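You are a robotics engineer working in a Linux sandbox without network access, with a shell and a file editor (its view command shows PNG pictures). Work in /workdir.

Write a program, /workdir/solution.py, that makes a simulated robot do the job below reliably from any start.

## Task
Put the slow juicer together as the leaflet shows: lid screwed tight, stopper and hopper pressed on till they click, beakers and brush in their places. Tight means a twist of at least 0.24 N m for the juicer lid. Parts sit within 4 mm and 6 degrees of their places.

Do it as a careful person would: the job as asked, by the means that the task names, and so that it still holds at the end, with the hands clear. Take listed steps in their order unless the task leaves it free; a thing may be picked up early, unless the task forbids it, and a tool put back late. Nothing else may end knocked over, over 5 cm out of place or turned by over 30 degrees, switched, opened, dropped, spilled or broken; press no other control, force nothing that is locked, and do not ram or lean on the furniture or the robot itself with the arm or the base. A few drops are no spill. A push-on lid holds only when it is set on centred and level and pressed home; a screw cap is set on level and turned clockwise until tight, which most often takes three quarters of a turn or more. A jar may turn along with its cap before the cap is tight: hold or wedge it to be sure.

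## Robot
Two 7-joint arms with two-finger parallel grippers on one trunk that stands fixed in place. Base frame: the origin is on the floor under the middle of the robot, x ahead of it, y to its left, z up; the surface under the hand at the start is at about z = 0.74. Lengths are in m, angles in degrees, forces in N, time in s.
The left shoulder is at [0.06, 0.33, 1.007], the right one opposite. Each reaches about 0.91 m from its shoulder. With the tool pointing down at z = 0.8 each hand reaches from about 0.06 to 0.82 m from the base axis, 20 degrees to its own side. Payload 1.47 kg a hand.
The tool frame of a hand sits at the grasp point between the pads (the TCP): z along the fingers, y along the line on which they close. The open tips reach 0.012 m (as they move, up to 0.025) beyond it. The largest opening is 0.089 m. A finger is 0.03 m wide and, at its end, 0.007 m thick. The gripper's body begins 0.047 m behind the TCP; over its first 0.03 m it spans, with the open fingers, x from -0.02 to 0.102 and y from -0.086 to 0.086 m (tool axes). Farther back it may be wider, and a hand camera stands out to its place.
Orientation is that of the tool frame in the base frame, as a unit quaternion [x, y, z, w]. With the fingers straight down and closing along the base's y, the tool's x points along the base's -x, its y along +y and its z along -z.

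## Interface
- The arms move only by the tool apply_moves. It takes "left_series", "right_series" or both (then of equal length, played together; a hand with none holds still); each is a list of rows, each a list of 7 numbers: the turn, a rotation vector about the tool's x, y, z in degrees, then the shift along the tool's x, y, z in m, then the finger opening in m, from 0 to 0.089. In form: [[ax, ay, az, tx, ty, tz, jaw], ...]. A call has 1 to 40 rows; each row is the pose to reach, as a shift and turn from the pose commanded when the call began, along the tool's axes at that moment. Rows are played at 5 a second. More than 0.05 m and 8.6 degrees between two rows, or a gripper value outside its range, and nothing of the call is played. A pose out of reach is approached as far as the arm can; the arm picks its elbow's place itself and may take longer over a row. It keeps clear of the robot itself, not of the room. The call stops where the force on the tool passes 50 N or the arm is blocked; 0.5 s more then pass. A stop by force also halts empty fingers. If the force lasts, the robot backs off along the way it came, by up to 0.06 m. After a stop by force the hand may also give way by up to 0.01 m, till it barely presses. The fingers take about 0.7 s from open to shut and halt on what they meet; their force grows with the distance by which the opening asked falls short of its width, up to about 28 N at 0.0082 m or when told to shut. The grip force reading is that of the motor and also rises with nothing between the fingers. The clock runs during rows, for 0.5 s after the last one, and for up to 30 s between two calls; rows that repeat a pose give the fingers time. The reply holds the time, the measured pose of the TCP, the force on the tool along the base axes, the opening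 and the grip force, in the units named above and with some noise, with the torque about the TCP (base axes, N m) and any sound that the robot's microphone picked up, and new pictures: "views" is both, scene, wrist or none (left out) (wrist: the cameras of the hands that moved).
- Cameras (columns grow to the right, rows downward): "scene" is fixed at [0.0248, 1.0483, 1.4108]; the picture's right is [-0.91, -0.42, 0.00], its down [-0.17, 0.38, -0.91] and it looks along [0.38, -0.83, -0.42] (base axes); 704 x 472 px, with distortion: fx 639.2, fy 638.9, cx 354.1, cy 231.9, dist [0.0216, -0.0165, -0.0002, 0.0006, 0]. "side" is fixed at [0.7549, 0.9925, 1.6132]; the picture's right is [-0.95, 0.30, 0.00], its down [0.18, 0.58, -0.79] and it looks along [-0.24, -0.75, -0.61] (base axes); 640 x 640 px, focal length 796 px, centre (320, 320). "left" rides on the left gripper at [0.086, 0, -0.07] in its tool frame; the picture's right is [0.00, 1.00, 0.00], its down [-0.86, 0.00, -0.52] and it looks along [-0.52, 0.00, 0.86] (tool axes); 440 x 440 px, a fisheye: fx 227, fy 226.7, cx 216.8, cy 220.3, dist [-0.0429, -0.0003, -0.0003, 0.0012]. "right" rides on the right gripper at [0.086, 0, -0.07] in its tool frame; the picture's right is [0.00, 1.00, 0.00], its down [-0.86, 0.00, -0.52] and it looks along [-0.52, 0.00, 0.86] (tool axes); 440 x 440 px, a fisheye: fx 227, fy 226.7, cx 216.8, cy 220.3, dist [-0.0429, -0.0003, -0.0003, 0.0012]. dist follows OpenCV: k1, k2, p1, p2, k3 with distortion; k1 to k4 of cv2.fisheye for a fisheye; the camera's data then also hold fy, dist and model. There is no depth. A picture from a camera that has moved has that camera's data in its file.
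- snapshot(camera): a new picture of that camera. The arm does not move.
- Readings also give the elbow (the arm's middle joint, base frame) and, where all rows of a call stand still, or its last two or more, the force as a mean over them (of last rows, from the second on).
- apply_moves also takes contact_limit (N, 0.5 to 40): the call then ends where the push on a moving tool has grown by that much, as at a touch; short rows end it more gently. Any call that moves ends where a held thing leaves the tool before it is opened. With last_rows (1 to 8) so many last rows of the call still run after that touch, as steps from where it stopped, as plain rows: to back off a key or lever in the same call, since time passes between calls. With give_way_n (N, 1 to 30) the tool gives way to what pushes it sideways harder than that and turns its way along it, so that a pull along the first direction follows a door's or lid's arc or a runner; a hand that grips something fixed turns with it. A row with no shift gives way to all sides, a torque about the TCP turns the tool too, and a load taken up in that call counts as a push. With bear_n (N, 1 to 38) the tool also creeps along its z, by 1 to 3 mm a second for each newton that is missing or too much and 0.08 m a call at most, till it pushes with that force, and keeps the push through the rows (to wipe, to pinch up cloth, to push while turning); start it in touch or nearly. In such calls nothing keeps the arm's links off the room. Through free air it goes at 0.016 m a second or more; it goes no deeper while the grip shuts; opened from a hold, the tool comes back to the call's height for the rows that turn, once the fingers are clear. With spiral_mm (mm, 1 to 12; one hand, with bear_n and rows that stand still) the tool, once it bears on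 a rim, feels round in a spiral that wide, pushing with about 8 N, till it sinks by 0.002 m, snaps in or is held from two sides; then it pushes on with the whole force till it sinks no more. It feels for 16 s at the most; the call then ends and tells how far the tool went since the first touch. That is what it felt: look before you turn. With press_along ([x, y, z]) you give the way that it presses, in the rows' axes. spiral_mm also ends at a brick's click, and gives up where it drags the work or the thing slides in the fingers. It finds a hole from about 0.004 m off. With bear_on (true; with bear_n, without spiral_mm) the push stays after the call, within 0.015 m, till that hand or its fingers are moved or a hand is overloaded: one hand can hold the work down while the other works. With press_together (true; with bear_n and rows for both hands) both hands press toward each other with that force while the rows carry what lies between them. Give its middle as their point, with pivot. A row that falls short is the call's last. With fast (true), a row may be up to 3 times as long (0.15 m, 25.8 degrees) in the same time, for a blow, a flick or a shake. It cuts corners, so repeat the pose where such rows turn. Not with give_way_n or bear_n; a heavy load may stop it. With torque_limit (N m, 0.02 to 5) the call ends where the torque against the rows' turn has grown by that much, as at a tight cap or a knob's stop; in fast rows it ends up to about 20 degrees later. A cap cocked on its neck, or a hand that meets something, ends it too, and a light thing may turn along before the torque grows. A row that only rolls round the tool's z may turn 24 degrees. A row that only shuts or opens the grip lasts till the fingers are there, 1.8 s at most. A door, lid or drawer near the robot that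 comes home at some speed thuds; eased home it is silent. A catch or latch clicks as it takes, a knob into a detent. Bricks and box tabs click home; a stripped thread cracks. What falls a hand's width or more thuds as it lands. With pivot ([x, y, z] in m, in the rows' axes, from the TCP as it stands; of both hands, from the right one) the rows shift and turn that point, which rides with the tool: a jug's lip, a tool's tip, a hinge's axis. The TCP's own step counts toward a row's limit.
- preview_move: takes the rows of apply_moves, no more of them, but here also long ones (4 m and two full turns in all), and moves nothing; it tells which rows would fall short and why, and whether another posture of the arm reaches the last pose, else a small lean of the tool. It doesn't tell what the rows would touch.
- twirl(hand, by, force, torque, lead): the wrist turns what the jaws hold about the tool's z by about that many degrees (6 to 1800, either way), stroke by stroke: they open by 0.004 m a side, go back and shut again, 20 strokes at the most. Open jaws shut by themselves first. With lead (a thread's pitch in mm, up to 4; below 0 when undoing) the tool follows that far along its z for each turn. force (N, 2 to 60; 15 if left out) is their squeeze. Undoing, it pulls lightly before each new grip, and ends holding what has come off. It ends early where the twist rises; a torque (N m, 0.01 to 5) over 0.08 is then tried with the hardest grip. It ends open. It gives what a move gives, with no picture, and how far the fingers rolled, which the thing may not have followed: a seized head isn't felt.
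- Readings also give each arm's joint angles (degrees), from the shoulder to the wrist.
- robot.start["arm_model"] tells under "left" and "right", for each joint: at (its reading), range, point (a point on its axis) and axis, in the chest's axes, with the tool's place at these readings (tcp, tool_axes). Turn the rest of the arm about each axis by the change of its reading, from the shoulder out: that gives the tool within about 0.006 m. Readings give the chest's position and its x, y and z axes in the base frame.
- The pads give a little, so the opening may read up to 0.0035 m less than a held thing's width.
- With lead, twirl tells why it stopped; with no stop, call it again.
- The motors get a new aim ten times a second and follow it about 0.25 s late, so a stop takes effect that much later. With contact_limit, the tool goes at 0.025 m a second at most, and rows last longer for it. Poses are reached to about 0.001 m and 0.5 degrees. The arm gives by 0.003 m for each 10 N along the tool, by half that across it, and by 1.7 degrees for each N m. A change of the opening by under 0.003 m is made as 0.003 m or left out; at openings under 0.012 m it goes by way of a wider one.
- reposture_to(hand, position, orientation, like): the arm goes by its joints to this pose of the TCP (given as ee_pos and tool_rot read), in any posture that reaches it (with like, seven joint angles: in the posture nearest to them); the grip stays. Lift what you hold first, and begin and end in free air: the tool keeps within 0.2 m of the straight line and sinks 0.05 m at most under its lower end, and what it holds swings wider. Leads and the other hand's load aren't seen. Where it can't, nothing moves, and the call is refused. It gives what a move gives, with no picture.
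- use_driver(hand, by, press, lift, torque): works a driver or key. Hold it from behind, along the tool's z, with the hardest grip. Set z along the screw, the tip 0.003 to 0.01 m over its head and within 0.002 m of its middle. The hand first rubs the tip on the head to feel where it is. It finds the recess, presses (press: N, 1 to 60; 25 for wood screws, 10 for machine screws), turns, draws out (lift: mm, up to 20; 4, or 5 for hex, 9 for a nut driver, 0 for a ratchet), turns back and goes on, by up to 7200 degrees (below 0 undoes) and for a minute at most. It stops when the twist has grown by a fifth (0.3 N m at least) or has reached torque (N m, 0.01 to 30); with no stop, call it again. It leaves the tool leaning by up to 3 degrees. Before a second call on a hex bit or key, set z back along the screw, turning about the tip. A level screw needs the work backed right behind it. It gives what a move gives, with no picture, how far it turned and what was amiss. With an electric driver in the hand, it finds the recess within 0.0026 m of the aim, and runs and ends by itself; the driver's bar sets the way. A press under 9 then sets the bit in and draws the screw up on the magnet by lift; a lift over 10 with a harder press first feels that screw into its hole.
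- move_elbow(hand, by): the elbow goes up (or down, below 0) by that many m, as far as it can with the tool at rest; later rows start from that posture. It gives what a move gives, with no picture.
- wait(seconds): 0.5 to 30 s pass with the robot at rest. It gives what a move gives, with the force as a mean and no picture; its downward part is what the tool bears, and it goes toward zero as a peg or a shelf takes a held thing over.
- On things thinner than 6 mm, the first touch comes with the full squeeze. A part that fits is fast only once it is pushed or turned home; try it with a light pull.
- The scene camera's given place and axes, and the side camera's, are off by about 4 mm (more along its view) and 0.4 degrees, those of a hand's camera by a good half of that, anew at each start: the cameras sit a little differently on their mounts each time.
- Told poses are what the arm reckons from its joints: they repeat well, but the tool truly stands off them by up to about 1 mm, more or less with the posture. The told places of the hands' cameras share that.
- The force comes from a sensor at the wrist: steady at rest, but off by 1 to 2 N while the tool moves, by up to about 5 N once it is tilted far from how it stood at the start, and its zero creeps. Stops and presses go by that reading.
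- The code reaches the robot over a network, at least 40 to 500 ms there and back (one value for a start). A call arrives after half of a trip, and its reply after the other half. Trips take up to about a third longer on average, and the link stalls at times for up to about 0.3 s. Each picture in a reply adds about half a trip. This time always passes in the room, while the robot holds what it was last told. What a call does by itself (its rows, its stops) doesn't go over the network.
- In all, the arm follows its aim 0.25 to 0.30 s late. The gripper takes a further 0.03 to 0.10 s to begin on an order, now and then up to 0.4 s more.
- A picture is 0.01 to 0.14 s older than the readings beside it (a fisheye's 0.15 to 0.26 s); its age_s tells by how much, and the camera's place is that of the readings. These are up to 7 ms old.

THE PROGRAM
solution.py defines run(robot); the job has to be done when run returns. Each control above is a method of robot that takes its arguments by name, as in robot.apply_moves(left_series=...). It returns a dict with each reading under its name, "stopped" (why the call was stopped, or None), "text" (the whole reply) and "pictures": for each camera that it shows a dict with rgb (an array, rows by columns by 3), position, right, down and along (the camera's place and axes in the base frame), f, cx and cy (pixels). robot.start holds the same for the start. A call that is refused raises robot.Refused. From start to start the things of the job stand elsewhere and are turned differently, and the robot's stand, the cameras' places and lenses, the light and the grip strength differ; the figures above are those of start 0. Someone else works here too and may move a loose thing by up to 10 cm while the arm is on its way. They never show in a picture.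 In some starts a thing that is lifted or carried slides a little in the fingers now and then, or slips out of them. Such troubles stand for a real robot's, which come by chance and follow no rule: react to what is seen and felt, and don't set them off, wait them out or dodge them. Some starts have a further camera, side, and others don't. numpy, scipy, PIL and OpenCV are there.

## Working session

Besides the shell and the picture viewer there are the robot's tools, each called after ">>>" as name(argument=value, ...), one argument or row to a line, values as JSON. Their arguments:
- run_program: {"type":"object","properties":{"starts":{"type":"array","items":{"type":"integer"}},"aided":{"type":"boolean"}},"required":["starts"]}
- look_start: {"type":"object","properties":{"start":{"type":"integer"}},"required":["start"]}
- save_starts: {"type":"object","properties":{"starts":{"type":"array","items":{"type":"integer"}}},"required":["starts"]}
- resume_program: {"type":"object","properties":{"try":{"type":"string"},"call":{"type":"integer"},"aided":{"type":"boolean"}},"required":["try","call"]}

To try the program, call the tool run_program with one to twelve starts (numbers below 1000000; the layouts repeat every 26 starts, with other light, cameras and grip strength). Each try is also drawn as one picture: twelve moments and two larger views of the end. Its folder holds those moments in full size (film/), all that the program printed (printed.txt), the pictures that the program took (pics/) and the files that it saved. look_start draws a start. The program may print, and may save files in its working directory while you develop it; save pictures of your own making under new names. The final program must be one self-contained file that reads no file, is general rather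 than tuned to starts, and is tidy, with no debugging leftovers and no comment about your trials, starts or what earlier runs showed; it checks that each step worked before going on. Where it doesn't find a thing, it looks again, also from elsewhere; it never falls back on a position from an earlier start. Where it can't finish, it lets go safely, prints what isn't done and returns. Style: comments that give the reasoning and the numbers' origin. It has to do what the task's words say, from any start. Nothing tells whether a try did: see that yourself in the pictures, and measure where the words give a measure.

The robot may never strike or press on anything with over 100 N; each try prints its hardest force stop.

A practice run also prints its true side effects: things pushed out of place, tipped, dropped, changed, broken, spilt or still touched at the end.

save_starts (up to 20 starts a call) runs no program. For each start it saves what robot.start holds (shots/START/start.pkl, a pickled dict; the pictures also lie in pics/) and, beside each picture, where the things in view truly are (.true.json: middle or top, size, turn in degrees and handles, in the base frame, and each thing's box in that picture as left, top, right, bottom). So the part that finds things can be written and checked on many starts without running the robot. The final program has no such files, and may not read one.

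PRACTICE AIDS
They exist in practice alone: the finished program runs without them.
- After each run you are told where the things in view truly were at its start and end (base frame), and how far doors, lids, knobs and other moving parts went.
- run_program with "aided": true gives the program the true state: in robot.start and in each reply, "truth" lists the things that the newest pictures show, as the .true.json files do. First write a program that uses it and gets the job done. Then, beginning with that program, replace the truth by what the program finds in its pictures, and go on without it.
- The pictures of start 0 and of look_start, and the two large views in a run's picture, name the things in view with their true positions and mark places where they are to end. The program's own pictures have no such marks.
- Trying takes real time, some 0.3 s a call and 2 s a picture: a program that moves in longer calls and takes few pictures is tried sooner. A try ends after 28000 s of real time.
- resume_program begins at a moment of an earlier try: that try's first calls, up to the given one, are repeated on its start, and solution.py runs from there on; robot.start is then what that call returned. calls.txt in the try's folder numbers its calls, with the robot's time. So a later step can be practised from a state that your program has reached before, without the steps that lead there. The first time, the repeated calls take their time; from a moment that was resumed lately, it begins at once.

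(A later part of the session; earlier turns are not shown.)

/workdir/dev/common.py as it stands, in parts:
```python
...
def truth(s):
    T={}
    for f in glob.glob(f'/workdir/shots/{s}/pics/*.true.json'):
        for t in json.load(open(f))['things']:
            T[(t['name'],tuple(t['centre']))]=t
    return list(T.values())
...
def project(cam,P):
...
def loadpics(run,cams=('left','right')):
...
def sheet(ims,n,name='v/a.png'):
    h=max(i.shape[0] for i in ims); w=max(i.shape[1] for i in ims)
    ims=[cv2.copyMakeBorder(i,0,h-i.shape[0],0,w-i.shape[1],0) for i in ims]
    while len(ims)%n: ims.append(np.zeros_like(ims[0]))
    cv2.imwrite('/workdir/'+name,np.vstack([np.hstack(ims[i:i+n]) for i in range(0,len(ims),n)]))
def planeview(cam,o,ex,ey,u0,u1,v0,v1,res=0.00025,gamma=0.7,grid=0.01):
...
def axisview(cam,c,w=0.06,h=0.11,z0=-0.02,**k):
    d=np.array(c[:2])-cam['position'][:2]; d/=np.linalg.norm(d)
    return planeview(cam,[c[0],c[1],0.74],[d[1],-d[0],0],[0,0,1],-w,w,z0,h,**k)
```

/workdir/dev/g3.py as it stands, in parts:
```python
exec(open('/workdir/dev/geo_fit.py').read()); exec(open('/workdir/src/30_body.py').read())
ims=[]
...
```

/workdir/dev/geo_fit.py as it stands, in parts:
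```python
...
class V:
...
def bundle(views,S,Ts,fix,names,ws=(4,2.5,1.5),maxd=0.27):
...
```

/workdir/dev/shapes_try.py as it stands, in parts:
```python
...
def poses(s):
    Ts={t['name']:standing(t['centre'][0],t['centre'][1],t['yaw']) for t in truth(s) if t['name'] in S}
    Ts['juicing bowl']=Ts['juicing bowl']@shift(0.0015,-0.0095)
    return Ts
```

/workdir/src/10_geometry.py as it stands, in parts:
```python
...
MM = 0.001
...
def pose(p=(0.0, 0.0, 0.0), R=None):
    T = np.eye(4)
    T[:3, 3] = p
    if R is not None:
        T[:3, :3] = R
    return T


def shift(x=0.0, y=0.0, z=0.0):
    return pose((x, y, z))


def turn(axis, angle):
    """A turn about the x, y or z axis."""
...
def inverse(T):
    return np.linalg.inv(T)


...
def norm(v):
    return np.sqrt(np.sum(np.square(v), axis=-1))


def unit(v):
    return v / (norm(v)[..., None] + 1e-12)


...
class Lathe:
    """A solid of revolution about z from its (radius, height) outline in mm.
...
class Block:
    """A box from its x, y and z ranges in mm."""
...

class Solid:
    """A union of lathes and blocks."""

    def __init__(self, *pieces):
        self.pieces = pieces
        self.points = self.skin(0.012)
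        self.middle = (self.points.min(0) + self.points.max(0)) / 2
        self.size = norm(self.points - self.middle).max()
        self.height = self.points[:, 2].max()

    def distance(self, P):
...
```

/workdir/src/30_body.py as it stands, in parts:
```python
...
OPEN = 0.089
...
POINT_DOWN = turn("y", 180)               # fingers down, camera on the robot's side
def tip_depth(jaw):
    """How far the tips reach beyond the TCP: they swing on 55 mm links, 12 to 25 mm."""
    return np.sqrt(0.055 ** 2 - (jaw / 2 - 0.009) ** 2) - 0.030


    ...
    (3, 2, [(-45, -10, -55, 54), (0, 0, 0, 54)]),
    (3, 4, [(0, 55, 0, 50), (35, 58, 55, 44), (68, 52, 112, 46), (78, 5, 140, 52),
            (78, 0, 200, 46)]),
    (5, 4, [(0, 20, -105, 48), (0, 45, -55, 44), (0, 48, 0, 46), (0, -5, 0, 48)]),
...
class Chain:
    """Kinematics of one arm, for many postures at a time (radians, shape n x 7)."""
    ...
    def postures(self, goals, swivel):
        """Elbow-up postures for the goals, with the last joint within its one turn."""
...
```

View /workdir/v/a.png

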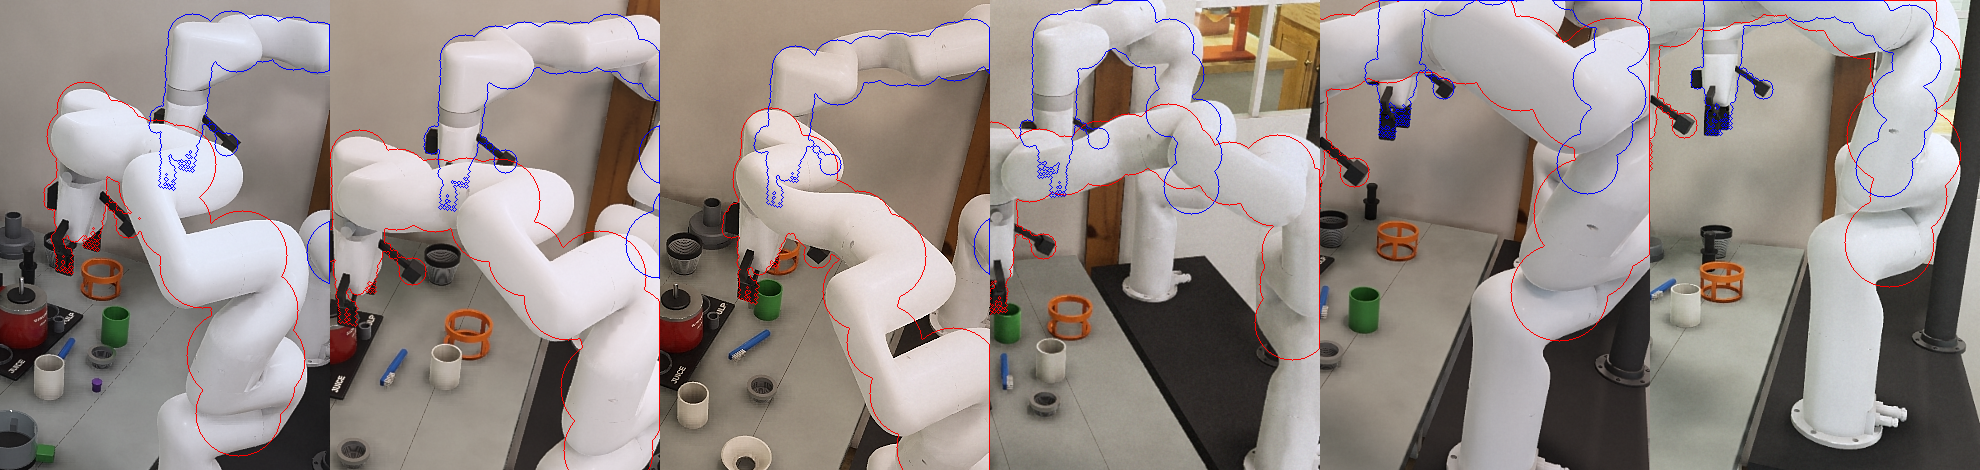

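```bash
cd /workdir && python - <<'E'
s=open('src/30_body.py').read()
s=s.replace('''[(0, 55, 0, 50), (35, 58, 55, 44), (68, 52, 112, 46), (78, 5, 140, 52),
            (78, 0, 200, 46)]''','''[(0, 64, 0, 50), (40, 66, 50, 44), (72, 60, 105, 46), (78, -5, 120, 52),
            (78, 10, 185, 50)]''')
open('src/30_body.py','w').write(s)
E
cat src/10_geometry.py src/30_body.py > solution.py; cat >> solution.py <<'E'
def run(robot):
    np.set_printoptions(precision=3,suppress=True)
    K=Chain(robot.start,'right')
    for (x,y,z,yaw,sw) in [(.3,-.25,1.0,-90,30),(.62,-.15,1.05,-290,15)]:
        G=shift(x,y,z)@turn('z',yaw)@POINT_DOWN
        q,ok=K.postures(G[None],np.radians([sw]))
        print('want',np.degrees(q[0]).round(1),ok)
        r=robot.reposture_to(hand='right',position=G[:3,3].tolist(),orientation=Rotation.from_matrix(G[:3,:3]).as_quat().tolist(),like=np.degrees(q[0]).tolist())
        print(r['text'])
E
```

```text
(no output)
```

>>> run_program(
  starts=[14],
  aided=true,
)

```text
start 14: the program ran to its end; ended at 8 s after 2 calls; force stops 0; side effects: none; picture: runs/007_start14/film.png
truly, at the start (base frame, m): juicer base middle [0.576, -0.127, 0.815], turned -89.0 degrees; juice beaker middle [0.754, -0.065, 0.775], turned -137.0 degrees; pulp beaker middle [0.421, -0.441, 0.775], turned 164.0 degrees; foam sieve middle [0.335, 0.077, 0.753], turned 117.0 degrees; juicing bowl middle [0.596, 0.16, 0.771], turned 89.0 degrees; wiper frame middle [0.333, -0.323, 0.77], turned -102.0 degrees; strainer cone middle [0.712, -0.336, 0.775], turned -73.0 degrees; auger middle [0.767, -0.233, 0.782], turned 177.0 degrees; food pusher middle [0.505, -0.353, 0.788], turned -96.0 degrees; cleaning brush middle [0.446, -0.186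, 0.748], turned 10.0 degrees; spout stopper middle [0.429, -0.068, 0.751], turned -173.0 degrees; juicer lid middle [0.755, -0.466, 0.787], turned -1.0 degrees; juicer hopper middle [0.75, 0.107, 0.761], turned 102.0 degrees; feeder flower middle [0.485, 0.315, 0.746], turned -44.0 degrees; bee guard middle [0.555, 0.315, 0.748], turned 90.0 degrees
truly, at the end (base frame, m): juicer base middle [0.576, -0.127, 0.815], turned -89.0 degrees; juice beaker middle [0.754, -0.065, 0.775], turned -137.0 degrees; pulp beaker middle [0.421, -0.441, 0.775], turned 164.0 degrees; foam sieve middle [0.335, 0.077, 0.753], turned 117.0 degrees; juicing bowl middle [0.596, 0.16, 0.771], turned 89.0 degrees; wiper frame middle [0.333, -0.323, 0.77], turned -102.0 degrees; strainer cone middle [0.712, -0.336, 0.775], turned -73.0 degrees; auger middle [0.767, -0.233, 0.782], turned 177.0 degrees; food pusher middle [0.505, -0.353, 0.788], turned -96.0 degrees; cleaning brush middle [0.446, -0.186, 0.748], turned 10.0 degrees; spout stopper middle [0.429, -0.068, 0.751], turned -173.0 degrees; juicer lid middle [0.755, -0.466, 0.787], turned -1.0 degrees; juicer hopper middle [0.75, 0.107, 0.761], turned 102.0 degrees; juicer leaflet middle [0.914, -0.13, 0.873], turned -90.0 degrees; feeder flower middle [0.485, 0.315, 0.746], turned -44.0 degrees; bee guard middle [0.555, 0.315, 0.748], turned 90.0 degrees
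want [-13.3 -50.8  23.1 148.2  17.9  80.7 -91.2] [ True]
time: 2.4
left_ee_pos: [0.3736, 0.1166, 1.0946]
left_tool_rot: [0.0, 1.0, 0.0, 0.0]
left_wrist_force: [0.0, 0.1, 0.1]
left_torque: [-0.01, 0.0, 0.01]
left_width: 0.089
left_gripper_force: 0.1
left_joint angles: [52.4, -19.8, -14.7, 115.1, -5.0, 84.1, -141.0]
left_elbow: [0.0391, 0.379, 1.3001]
right_ee_pos: [0.3, -0.2502, 0.9995]
right_tool_rot: [0.71, 0.705, -0.001, 0.001]
right_wrist_force: [0.1, -0.1, 0.3]
right_torque: [0.02, 0.02, 0.01]
right_width: 0.089
right_gripper_force: 0.1
right_joint angles: [-14.3, -51.0, 23.9, 148.2, 18.4, 80.8, -91.4]
right_elbow: [-0.126, -0.261, 1.229]
chest position: [-0.0, -0.0001, 1.007]
chest axes: [[1.0, 0.0, 0.0], [0.0, 1.0, 0.0], [0.0, 0.0, 1.0]]
want [ 40.   25.8 -31.2  72.6  13.1  85.1 120.3] [ True]
time: 7.7
left_ee_pos: [0.3736, 0.1166, 1.0946]
left_tool_rot: [0.0, 1.0, 0.0, 0.0]
left_wrist_force: [0.1, 0.0, 0.1]
left_torque: [0.0, 0.02, 0.0]
left_width: 0.089
left_gripper_force: 0.0
left_joint angles: [52.4, -19.8, -14.7, 115.1, -5.0, 84.1, -141.0]
left_elbow: [0.0391, 0.379, 1.3001]
right_ee_pos: [0.6203, -0.1504, 1.0496]
right_tool_rot: [-0.574, 0.819, -0.001, 0.001]
right_wrist_force: [-0.1, 0.1, 0.5]
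right_torque: [-0.01, 0.0, 0.01]
right_width: 0.089
right_gripper_force: 0.0
right_joint angles: [40.0, 25.6, -31.1, 73.0, 12.9, 84.6, 120.2]
right_elbow: [0.2049, -0.243, 1.252]
chest position: [-0.0, -0.0001, 1.007]
chest axes: [[1.0, 0.0001, 0.0], [-0.0001, 1.0, 0.0], [0.0, 0.0, 1.0]]
```

```bash
cd /workdir && ls -la runs/007_start14 runs/007_start14/film; cat runs/007_start14/calls.txt
```

```text
runs/007_start14:
total 972
drwxr-xr-x 4 agent agent   4096 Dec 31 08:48 .
drwxr-xr-x 7 agent agent   4096 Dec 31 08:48 ..
-rw-r--r-- 1 agent agent     42 Jan  1  1970 calls.txt
drwxr-xr-x 2 agent agent   4096 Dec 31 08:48 film
-rw-r--r-- 1 agent agent 947735 Jan  1  1970 film.png
drwxr-xr-x 2 agent agent   4096 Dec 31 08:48 pics
-rw-r--r-- 1 agent agent   1516 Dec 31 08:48 printed.txt
-rw-r--r-- 1 agent agent  17072 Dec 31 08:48 solution.py

runs/007_start14/film:
total 2876
drwxr-xr-x 2 agent agent   4096 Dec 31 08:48 .
drwxr-xr-x 4 agent agent   4096 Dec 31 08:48 ..
-rw-r--r-- 1 agent agent 244357 Jan  1  1970 00_0s.png
-rw-r--r-- 1 agent agent 244357 Jan  1  1970 01_0s.png
-rw-r--r-- 1 agent agent 244357 Jan  1  1970 02_0s.png
-rw-r--r-- 1 agent agent 238734 Jan  1  1970 03_8s.png
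-rw-r--r-- 1 agent agent 238734 Jan  1  1970 04_8s.png
-rw-r--r-- 1 agent agent 238734 Jan  1  1970 05_8s.png
-rw-r--r-- 1 agent agent 238734 Jan  1  1970 06_8s.png
-rw-r--r-- 1 agent agent 238734 Jan  1  1970 07_8s.png
-rw-r--r-- 1 agent agent 238734 Jan  1  1970 08_8s.png
-rw-r--r-- 1 agent agent 248949 Jan  1  1970 09_8s.png
-rw-r--r-- 1 agent agent 248949 Jan  1  1970 10_8s.png
-rw-r--r-- 1 agent agent 248949 Jan  1  1970 11_8s.png
1 2.4 s reposture_to
2 7.7 s reposture_to
```

View /workdir/runs/007_start14/film.png

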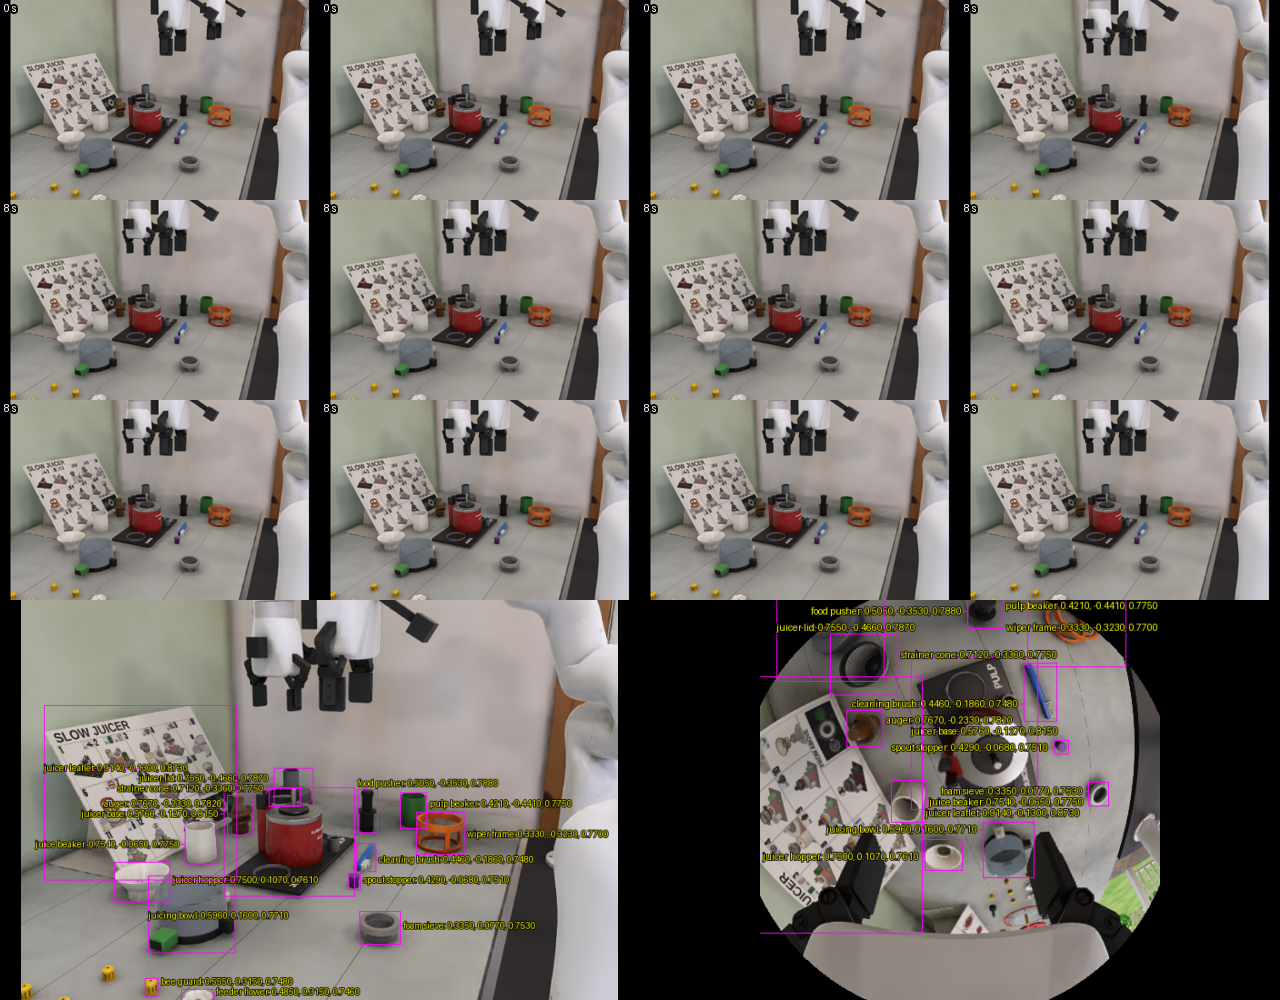

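```bash
cd /workdir && cat > /tmp/b.py <<'E'
exec(open('/workdir/dev/geo_fit.py').read())
tr={t['name']:t for t in truth(14)}
for n,t in tr.items(): print(n,t['centre'],t['size'],t['yaw'],{k:v for k,v in t.items() if k not in('name','centre','size','yaw','box')})
pics=loadpics('006')
ims=[]
for name in ('cleaning brush','auger'):
    c=np.array(tr[name]['centre'])
    ps=sorted([p for p in pics if np.abs(project(p,c)-[217,190]).max()<120],key=lambda p:np.linalg.norm(p['position']-c))[:4]
    for p in ps:
        uv=project(p,c); k=3.0*np.linalg.norm(p['position']-c)/0.2; size=480
        M=np.array([[-k,0,size/2+k*uv[0]],[0,-k,size/2+k*uv[1]]])
        im=cv2.warpAffine(p['rgb'][...,::-1],M,(size,size),flags=cv2.INTER_CUBIC); ims.append((255*(im/255.)**0.7).astype(np.uint8)); print(p['name'],p['position']-c)
sheet(ims,4)
E
python /tmp/b.py
```

```text
juicer base [0.576, -0.127, 0.815] [0.28, 0.155, 0.151] -89.0 {'tilt': 0, 'foot_top_z': [0.74, 0.891]}
juice beaker [0.754, -0.065, 0.775] [0.058, 0.058, 0.07] -137.0 {'tilt': 0, 'foot_top_z': [0.74, 0.81]}
pulp beaker [0.421, -0.441, 0.775] [0.058, 0.058, 0.07] 164.0 {'tilt': 0, 'foot_top_z': [0.74, 0.81]}
foam sieve [0.335, 0.077, 0.753] [0.059, 0.059, 0.027] 117.0 {'tilt': 0, 'foot_top_z': [0.74, 0.767]}
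juicing bowl [0.596, 0.16, 0.771] [0.169, 0.123, 0.062] 89.0 {'tilt': 0, 'foot_top_z': [0.74, 0.802]}
wiper frame [0.333, -0.323, 0.77] [0.096, 0.096, 0.061] -102.0 {'tilt': 0, 'foot_top_z': [0.74, 0.801]}
strainer cone [0.712, -0.336, 0.775] [0.082, 0.082, 0.071] -73.0 {'tilt': 0, 'foot_top_z': [0.74, 0.811]}
auger [0.767, -0.233, 0.782] [0.062, 0.063, 0.084] 177.0 {'tilt': 0, 'foot_top_z': [0.74, 0.824]}
food pusher [0.505, -0.353, 0.788] [0.043, 0.043, 0.096] -96.0 {'tilt': 0, 'foot_top_z': [0.74, 0.836]}
cleaning brush [0.446, -0.186, 0.748] [0.016, 0.023, 0.112] 10.0 {'tilt': 90, 'foot_top_z': [0.74, 0.756]}
spout stopper [0.429, -0.068, 0.751] [0.021, 0.021, 0.022] -173.0 {'tilt': 0, 'foot_top_z': [0.74, 0.762]}
juicer lid [0.755, -0.466, 0.787] [0.112, 0.112, 0.095] -1.0 {'tilt': 0, 'foot_top_z': [0.74, 0.835]}
juicer hopper [0.75, 0.107, 0.761] [0.09, 0.09, 0.042] 102.0 {'tilt': 0, 'foot_top_z': [0.74, 0.782]}
feeder flower [0.485, 0.315, 0.746] [0.035, 0.033, 0.013] -44.0 {'tilt': 0, 'foot_top_z': [0.74, 0.753]}
bee guard [0.555, 0.315, 0.748] [0.015, 0.015, 0.017] 90.0 {'tilt': 0, 'foot_top_z': [0.74, 0.757]}
081_right [-0.09 -0.    0.1 ]
086_right [-0.05 -0.    0.15]
088_right [-0.05  0.06  0.24]
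103_right [ 0.13 -0.08  0.24]
123_right [-0.12  0.    0.08]
121_right [-0.1   0.    0.12]
116_right [-0.19 -0.08  0.08]
093_right [-0.19  0.11  0.21]
```

View /workdir/v/a.png

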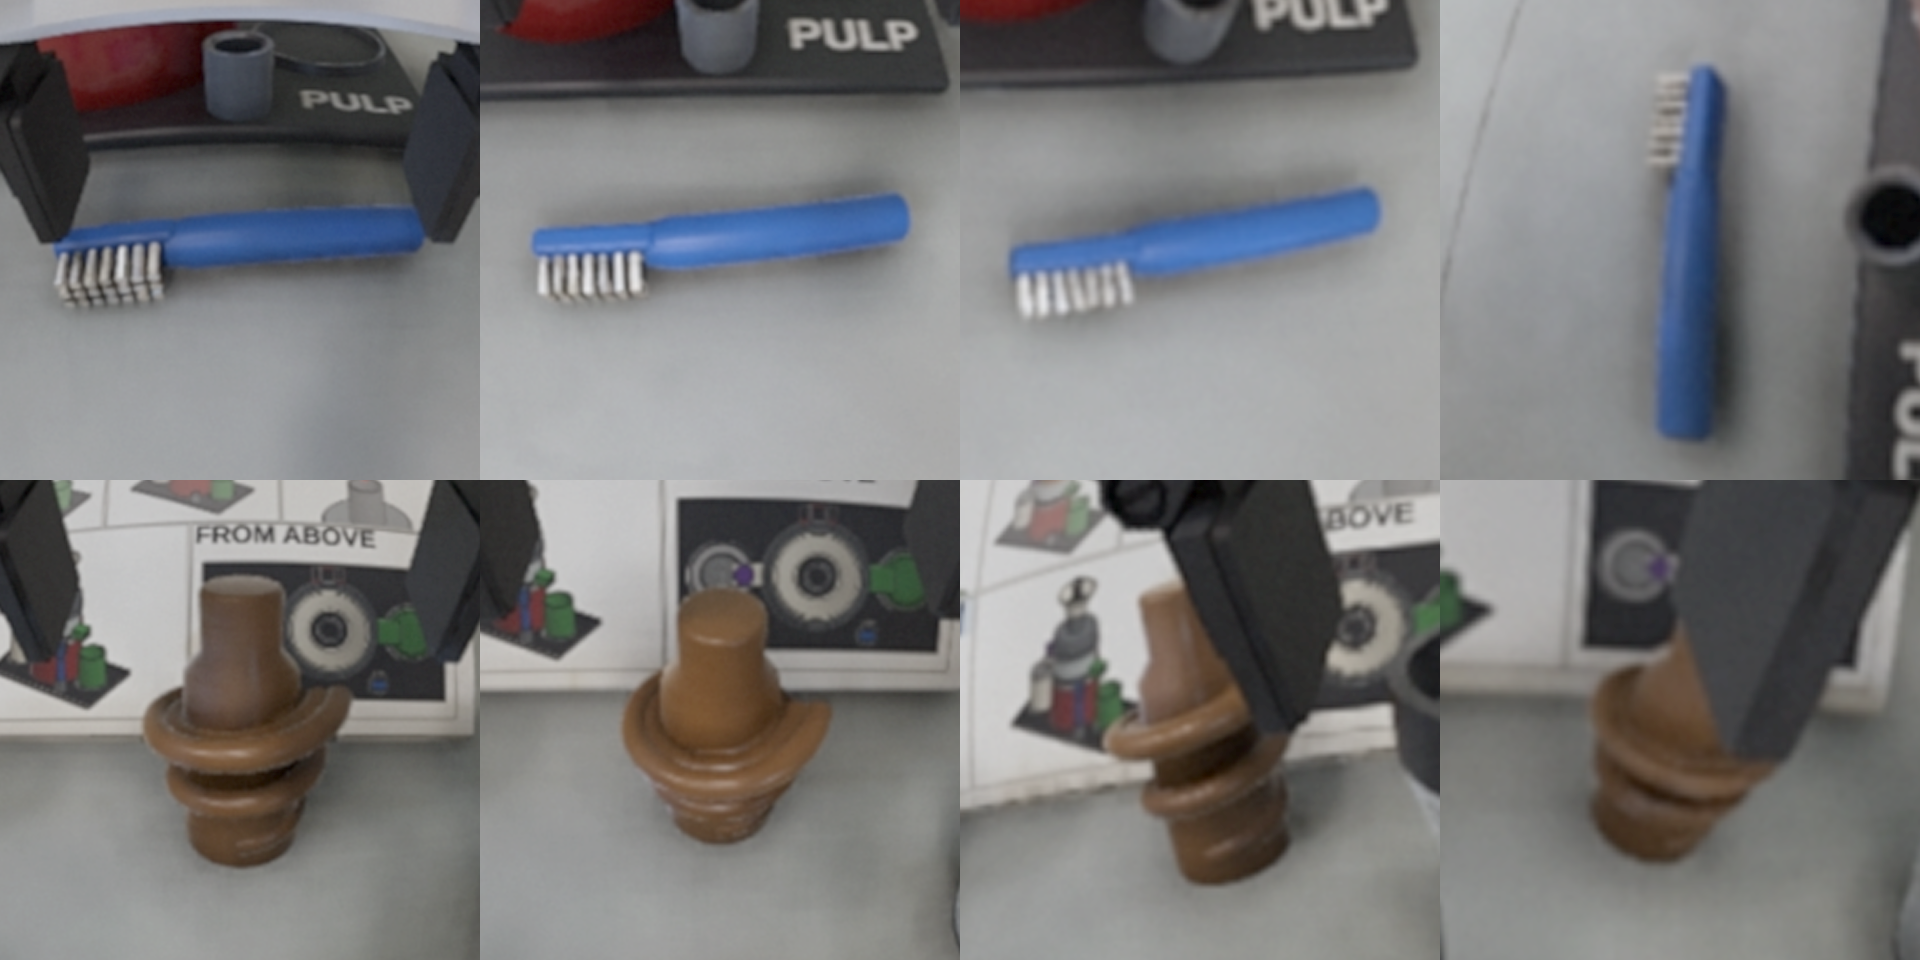

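```bash
cd /workdir && cat > /tmp/b.py <<'E'
exec(open('/workdir/dev/geo_fit.py').read()); exec(open('/workdir/dev/shapes_try.py').read())
import pickle
pics={p['name']:p for p in loadpics('006')}
views=[V(p) for n,p in pics.items() if 'right' in n]
Ts=poses(14); fix=bundle(views,S,Ts,np.zeros(6),['juicer base','pulp beaker','wiper frame','strainer cone','juicer lid','food pusher','spout stopper'])
pickle.dump((fix,Ts),open('/tmp/fix14.pkl','wb'))
for v in views: v.pic.update(position=v.T[:3,3],right=v.T[:3,0],down=v.T[:3,1],along=v.T[:3,2])
a=np.radians(10); ax=np.array([-np.sin(a),np.cos(a),0]); b=np.array([-np.cos(a),-np.sin(a),0])
o=np.array([0.446,-0.186,0.7475])-0.056*ax-0.004*b
ims=[planeview(pics[n],o,b,ax,-0.03,0.03,-0.01,0.125,res=0.0002) for n in ('086_right','088_right')]
ims+=[axisview(pics[n],[0.767,-0.233],w=0.045,h=0.1,res=0.0002) for n in ('123_right','121_right','116_right')]
h=max(i.shape[0] for i in ims); cv2.imwrite('v/a.png',np.hstack([cv2.copyMakeBorder(i,0,h-i.shape[0],0,0,0) for i in ims]))
E
python /tmp/b.py
```

```text
fix mm [0.9  0.26 0.43] deg [-0.32  0.11 -0.08] rms 0.51
```

View /workdir/v/a.png

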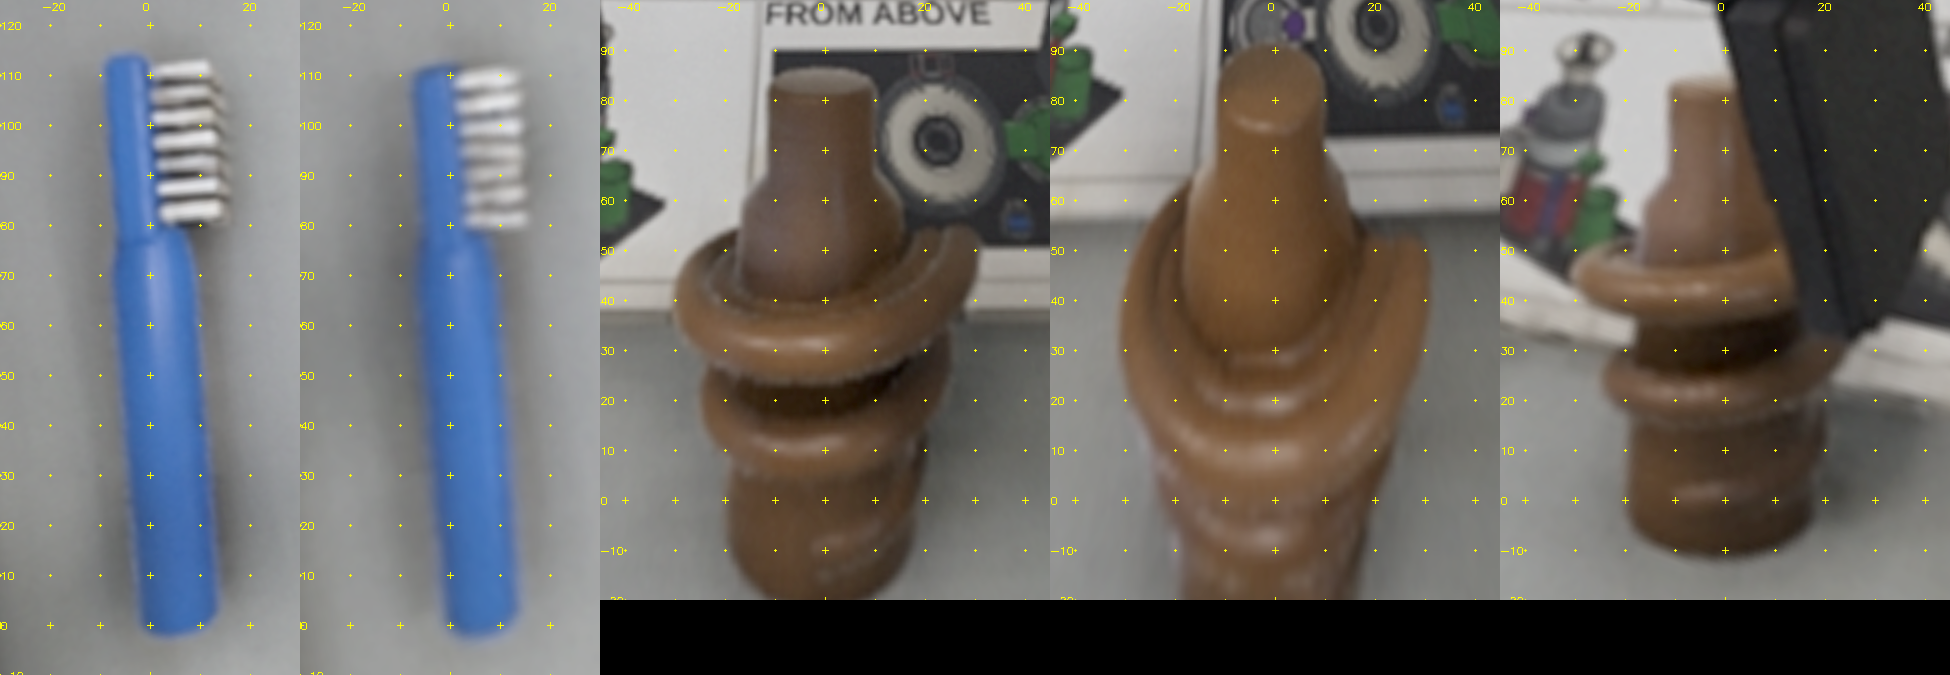

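```bash
cd /workdir && python - <<'E'
s=open('src/10_geometry.py').read()
s=s.replace('''class Solid:
    """A union of lathes and blocks."""
''','''class Coil:
    """A round bead wound counter-clockwise about z between two (radius, height) in mm."""

    def __init__(self, first, last, turns, bead):
        self.first, self.rise = np.array(first) * MM, np.subtract(last, first) * MM
        self.turns, self.bead = turns, bead * MM

    def core(self, share):
        r, z = (self.first[k] + share * self.rise[k] for k in (0, 1))
        a = 2 * np.pi * self.turns * share
        return np.stack([r * np.cos(a), r * np.sin(a), z], -1)

    def distance(self, P):
        part_turn = np.arctan2(P[..., 1], P[..., 0]) / (2 * np.pi) % 1
        winding = np.round((P[..., 2] - self.first[1]) / self.rise[1] * self.turns - part_turn)
        winding = np.clip(winding, 0, np.floor(self.turns - part_turn))
        return norm(P - self.core((winding + part_turn) / self.turns)) - self.bead

    def along(self, step):
        length = np.pi * self.turns * (2 * self.first[0] + self.rise[0])
        P = self.core(np.linspace(0, 1, int(length / step)))
        return P, unit(np.gradient(P, axis=0))

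    def edges(self, eye, step):
        P, D = self.along(step)
        across = self.bead * unit(np.cross(D, eye - P))
        return [(P + across, D), (P - across, D)]

    def skin(self, step):
        P = self.along(step)[0]
        return P + self.bead * unit(P * [1, 1, 0])


class Solid:
    """A union of lathes, blocks and coils."""
''')
open('src/10_geometry.py','w').write(s)
E
git init -q . 2>/dev/null; mv src/30_body.py src/20_body.py; sed -i 's/30_body/20_body/' dev/g3.py
cat > src/30_parts.py <<'E'


# ---------------------------------------------------------------------------
# The juicer. Shapes (mm) were measured in close pictures, places follow the
# leaflet. A part's frame is at the middle of its foot, z up; places are in
# the frame of the motor base, whose x runs from JUICE to PULP.
# ---------------------------------------------------------------------------

AROUND = np.arange(0, 360, 15)            # sides from which a part may be taken


class Grip:
    """Where the pads take a part (mm), and all the tool poses that do so.

    The pads close along y on the point (0, out, height), with their tips `bite` beyond it.
    The tool may pitch about that line, as this leaves the pads flat on the part.
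    """

    def __init__(self, width, spare, height, bite, out=0, lean=0, pitches=(0, 15, 30, 45)):
        self.width, self.open = width * MM, min(OPEN, (width + spare) * MM)
        self.point = shift(z=tip_depth(self.width) - bite * MM)      # in the tool frame
        styles = [(sign * pitch, flip, rank) for rank, pitch in enumerate(pitches)
                  for sign in ((1, -1) if pitch else (1,)) for flip in ((0, 180) if out else (0,))]
        self.rank = np.array([rank for _, _, rank in styles])
        self.tools = np.array([[turn("z", side) @ shift(0, out * MM, height * MM) @ turn("x", -lean)
                                @ turn("z", flip) @ turn("y", pitch) @ POINT_DOWN
                                @ inverse(self.point) for side in AROUND]
                               for pitch, flip, _ in styles])


class Part:
    """place: (x, y, z) in mm. free: how far over its place it can be carried sideways.
    meets: the height over its place at which it first has to fit. period: the turn after
    which it looks the same again, 0 if it is round.
    """

    def __init__(self, name, pieces, grip=None, place=(0, 0, 0), free=0, meets=0, period=0):
        self.name, self.solid, self.grip, self.period = name, Solid(*pieces), grip, period
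        self.place, self.free, self.meets = pose(np.array(place) * MM), free * MM, meets * MM


BEAKER_RING = [(31, 10, 0), (34, 10, 0), (34, 16.5), (31, 16.5)]
BASE = Part("base", [
    Block((-140, 140), (-77.5, 77.5), (0, 9)),
    Lathe([(0, 10), (57.2, 11), (54.3, 95), (54.8, 104), (29.8, 104, 0), (29.8, 109),
           (5, 109, 0), (5, 149), (0, 151)]),
    Lathe(BEAKER_RING, (96.7, 0)), Lathe(BEAKER_RING, (-96.7, 0)),
    Lathe([(8.7, 10, 0), (13, 10), (13, 39), (8.7, 39)], (56, -61)),
    Block((-17.5, 17.5), (46.5, 72), (10, 110)),
    Block((-17, -7.8), (57.5, 73), (110, 134)), Block((7.8, 17), (57.5, 73), (110, 134))],
    period=360)
BEAKER = [Lathe([(0, 0), (28.5, 0), (29, 70), (26, 70), (26, 3, 0), (0, 3)])]
JUICE = Part("juice beaker", BEAKER, Grip(58, 20, 52, 10), (-96.7, 0, 10), 30, 7)
PULP = Part("pulp beaker", BEAKER, Grip(58, 20, 52, 10), (96.7, 0, 10), 30, 7)
SIEVE = Part("foam sieve", [
    Lathe([(0, 0), (21, 0), (24.5, 17, 0), (29.5, 17.5), (29.5, 27), (21.8, 27), (21.8, 17),
           (18, 2, 0), (0, 2)])],
    Grip(59, 20, 24, 5), (-96.7, 0, 62.5), 38, 18)
BOWL = Part("juicing bowl", [
    Lathe([(6, 0, 0), (52, 0), (52, 12), (52, 62), (49, 62), (49, 12), (6, 12)]),
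    Block((-86, -50), (-10.5, 10.5), (12, 24)), Block((50, 83), (-13, 13), (12, 28)),
    Block((-6.2, 6.2), (50, 71), (14, 28)), Lathe([(0, 24), (4, 24), (4, 32), (0, 32)], (-74, 0))],
    Grip(5.5, 20, 52, 10, out=49.3), (0, 0, 105), 66, 46, period=360)
STOPPER = Part("spout stopper", [
    Lathe([(0, 0), (8.7, 0), (8.7, 16, 0), (10.4, 16), (10.4, 21), (8, 22, 0), (0, 22)])],
    Grip(21, 20, 18, 8), (-74, 0, 129), 28, 8)
WIPER = Part("wiper frame", [
    Lathe([(40, 0), (46.5, 0), (46.5, 8), (40, 8)]), Lathe([(42, 47), (48, 47), (48, 61), (42, 61)]),
    *[Block((42, 46.5), (-4.5, 4.5), (8, 47), yaw) for yaw in (45, 135, 225, 315)]],
    Grip(9, 20, 57, 5, out=43.5), (0, 0, 117), 70, 50, period=90)
STRAINER = Part("strainer cone", [
    Lathe([(6, 0, 0), (26.5, 0), (39, 56, 0), (40.7, 56), (40.7, 71), (37, 71), (37, 56),
           (23.5, 3), (6, 3, 0)])],
    Grip(81.5, 20, 67, 4), (0, 0, 117), 80, 34)
AUGER = Part("auger", [
    Lathe([(0, 0), (19, 0), (19, 14, 0), (16.5, 52, 0), (15, 60, 0), (10.5, 66, 0), (10.5, 84),
           (0, 84)]), Coil((13, 3), (28, 49), 2.3, 4.5)],
    Grip(21, 20, 77, 7), (0, 0, 120), 88, 31, period=360)
LID = Part("juicer lid", [
    Lathe([(52, 0, 0), (56, 0), (56, 14), (54, 14, 0), (53.5, 35), (50.5, 39.5), (20.5, 40),
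           (20.5, 95), (17.4, 95), (17.4, 37, 0), (50, 34, 0)])],
    Grip(41, 20, 78, 10), (0, 0, 155), 68, 12)
HOPPER = Part("juicer hopper", [
    Lathe([(21.5, 0, 0), (25.5, 0), (25.5, 14, 0), (27, 16, 0), (45, 42), (42, 42), (24, 17),
           (17.5, 17), (17.5, 14, 0), (21.5, 14, 0)])],
    Grip(6, 14, 36, 6, out=37.5, lean=35), (0, 0, 236), 34, 14)
PUSHER = Part("food pusher", [
    Lathe([(0, 0), (15.7, 0), (15.7, 45, 0), (21.5, 45), (21.5, 49), (12, 49, 0), (12, 84, 0),
           (14, 86, 0), (14, 93), (10, 96, 0), (0, 96)])],
    Grip(28, 20, 89, 12), (0, 0, 208), 86, 45)
BRUSH = Part("cleaning brush", [
    Lathe([(0, 0), (7.3, 0), (7.9, 25, 0), (7.9, 66, 0), (6, 78, 0), (0, 78)]),
    Block((-7, 7), (-7, 1), (76, 112)), Block((-6, 6), (1, 14), (80, 111))],
    Grip(16, 20, 62, -7, pitches=(45, 55, 35)), (56, -61, 10), 48, 29, period=360)

STEPS = (JUICE, PULP, SIEVE, BOWL, STOPPER, WIPER, STRAINER, AUGER, LID, HOPPER, PUSHER, BRUSH)
E
cat runs/004_start5/printed.txt | head -30 | cut -c1-600; cat shots/0/pics/*side*.true.json | head -c 1500
```

```text
t=1.9 left p=[0.3499 0.4497 1.0998] err=0.4 F=[ 0.2 -0.6  0. ] T=[ 0.08  0.04 -0.01] w=0.0888 g=0.2 q=[  55.  -56.  -43.  120.  -35.  104. -122.] {} ["left joints allow a turn about the tool's z of: [100.0, -360.0]"]
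time: 1.9
left_ee_pos: [0.3499, 0.4497, 1.0998]
left_tool_rot: [-0.342, 0.94, -0.002, -0.002]
left_wrist_force: [0.2, -0.6, 0.0]
left_torque: [0.08, 0.04, -0.01]
left_width: 0.0888
left_gripper_force: 0.2
left_joint angles: [55.4, -56.1, -42.7, 120.5, -35.1, 104.1, -121.5]
left_elbow: [-0.037, 0.5331, 1.2021]
right_ee_pos: [0.3787, -0.1, 1.0608]
right_tool_rot: [0.001, 1.0, 0.0, 0.0]
right_wrist_force: [-0.1, 0.0, 0.5]
right_torque: [0.0, -0.01, 0.0]
right_width: 0.0888
right_gripper_force: 0.0
right_joint angles: [47.8, -17.0, -10.2, 118.6, -3.1, 78.2, -141.3]
right_elbow: [0.043, -0.3628, 1.3022]
left joints allow a turn about the tool's z of: [100.0, -360.0]
chest position: [-0.0002, -0.0, 1.007]
chest axes: [[1.0, 0.0001, 0.0], [-0.0001, 1.0, 0.0001], [0.0, -0.0001, 1.0]]
t=3.7 right p=[ 0.6007 -0.1497  1.0994] err=1.0 F=[ 0.1 -0.2  0.4] T=[0.05 0.01 0.01] w=0.0888 g=0.0 q=[  33.   22.  -20.   68.    7.   92. -166.] {} ["right joints allow a turn about the tool's z of: [360.0, -10.0]"]
t=6.0 right p=[ 0.8075 -0.1713  1.0195] err=101.4 F=[-0.5 -0.2  0.3] T=[ 0.02 -0.05  0.03] w=0.0888 g=0.1 q=[  16.   63.  -18.   18.   12.   80. -170.] {} ['right hand out of reach, approached as far as the arm can: row 7 (row 7: the arm is stretched; short by 0.029 m and 2.0 degrees)', "right joints allow a turn about the tool's z of: [350.0, -10.0]"]
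t=7.2 right p=[ 0.8105 -0.1685  1.0184] err=119.4 F=[-0.3  0.2  0.3] T=[-0.03 -0.02 -0.01] w=0.0888 g=0.0 q=[  17.   60.  -15.   25.   10.   76. -169.] {} ['right hand out of reach, approached as far as the arm can: row 1 (row 1: the arm is stretched; short by 0.027 m and 2.0 degrees)', "right joints allow a turn about the tool's z of: [350.0, -10.0]"]
t=8.3 right p=[ 0.8109 -0.1662  1.0174] err=171.3 F=[-0.2  0.   0.1] T=[-0.01 -0.02  0.01] w=0.0888 g=0.0 q=[  17.   60.  -15.   24.   10.   76. -169.] {} ['right hand out of reach, approached as far as the arm can: row 1 (row 1: the arm is stretched; short by 0.032 m and 2.0 degrees)', "right joints allow a turn about the tool's z of: [350.0, -10.0]"]
t=9.4 right p=[ 0.8111 -0.1627  1.0157] err=233.5 F=[-0.1  0.   0. ] T=[ 0.   -0.01  0.01] w=0.0888 g=0.0 q=[  17.   60.  -13.   25.    8.   75. -168.] {} ['right hand out of reach, approached as far as the arm can: row 1 (row 1: the arm is stretched; short by 0.036 m and 1.0 degrees)', "right joints allow a turn about the tool's z of: [350.0, -10.0]"]
t=10.6 right p=[ 0.811  -0.1598  1.0148] err=305.3 F=[-0.3 -0.1  0.1] T=[ 0.02 -0.03  0.01] w=0.0888 g=0.1 q=[  17.   61.  -13.   23.    7.   76. -168.] {} ['right hand out of reach, approached as far as the arm can: row 1 (row 1: the arm is stretched; short by 0.035 m and 1.0 degrees)', "right joints allow a turn about the tool's z of: [350.0, -10.0]"]
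t=11.9 right p=[ 0.8109 -0.1511  1.0112] err=302.3 F=[-0.2  0.1  0. ] T=[-0.02 -0.01  0.  ] w=0.0888 g=0.0 q=[  16.   65.  -10.   16.    4.   78. -166.] {} ['right hand out of reach, approached as far as the arm can: row 1 (row 1: the arm is stretched; short by 0.03 m and 1.0 degrees)', "right joints allow a turn about the tool's z of: [350.0, -10.0]"]
t=13.3 right p=[ 0.8131 -0.1347  1.0019] err=210.9 F=[-0.4  0.2  0.1] T=[-0.02 -0.04  0.01] w=0.0888 g=0.1 q=[  18.   60.   -8.   28.    1.   71. -165.] {} ['right hand out of reach, approached as far as the arm can: row 1 (row 1: the arm is stretched; short by 0.02 m and 1.0 degrees)', "right joints allow a turn about the tool's z of: [340.0, -10.0]"]
t=14.6 right p=[ 0.8169 -0.1238  0.992 ] err=134.5 F=[-0.5  0.  -0.2] T=[ 0.01 -0.07  0.01] w=0.0888 g=0.1 q=[  19.   62.   -8.   25.    1.   71. -164.] {} ['right hand out of reach, approached as far as the arm can: row 1 (row 1: the arm is stretched; short by 0.022 m and 1.0 degrees)', "right joints allow a turn about the tool's z of: [340.0, -10.0]"]
{"time_s": 0.0, "things": [{"name": "juicer base", "centre": [0.579, -0.039, 0.815], "size": [0.28, 0.155, 0.151], "yaw": -92.0, "tilt": 0, "foot_top_z": [0.74, 0.891], "box": [181, 278, 301, 415]}, {"name": "juice beaker", "centre": [0.469, 0.188, 0.775], "size": [0.058, 0.058, 0.07], "yaw": -171.0, "tilt": 0, "foot_top_z": [0.74, 0.81], "box": [322, 384, 362, 444]}, {"name": "pulp beaker", "centre": [0.348, 0.05, 0.775], "size": [0.058, 0.058, 0.07], "yaw": 163.0, "tilt": 0, "foot_top_z": [0.74, 0.81], "box": [366, 315, 403, 370]}, {"name": "foam sieve", "centre": [0.368, 0.189, 0.753], "size": [0.059, 0.059, 0.027], "yaw": -131.0, "tilt": 0, "foot_top_z": [0.74, 0.767], "box": [385, 391, 424, 427]}, {"name": "juicing bowl",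 "centre": [0.626, 0.273, 0.771], "size": [0.169, 0.123, 0.062], "yaw": 99.0, "tilt": 0, "foot_top_z": [0.74, 0.802], "box": [206, 442, 296, 546]}, {"name": "wiper frame", "centre": [0.383, -0.282, 0.77], "size": [0.096, 0.096, 0.061], "yaw": -125.0, "tilt": 0, "foot_top_z": [0.74, 0.801], "box": [282, 219, 332, 271]}, {"name": "strainer cone", "centre": [0.543, -0.264, 0.775], "size": [0.082, 0.082, 0.071], "yaw": -95.0, "tilt": 0, "foot_top_z": [0.74, 0.811], "box": [205, 234, 250, 285]}, {"name": "auger", "centre": [0.723, -0.048, 0.782], "size": [0.062, 0.063, 0.084], "yaw": 81.0, "tilt": 0, "foot_top_z": [0.74, 0.824], "box": [130, 322, 166, 373]}, {"name": "food pusher", "centre": [0.506, -0.455, 0.788], "size": [0.043, 0.043, 0.096], "yaw": -152.0
```

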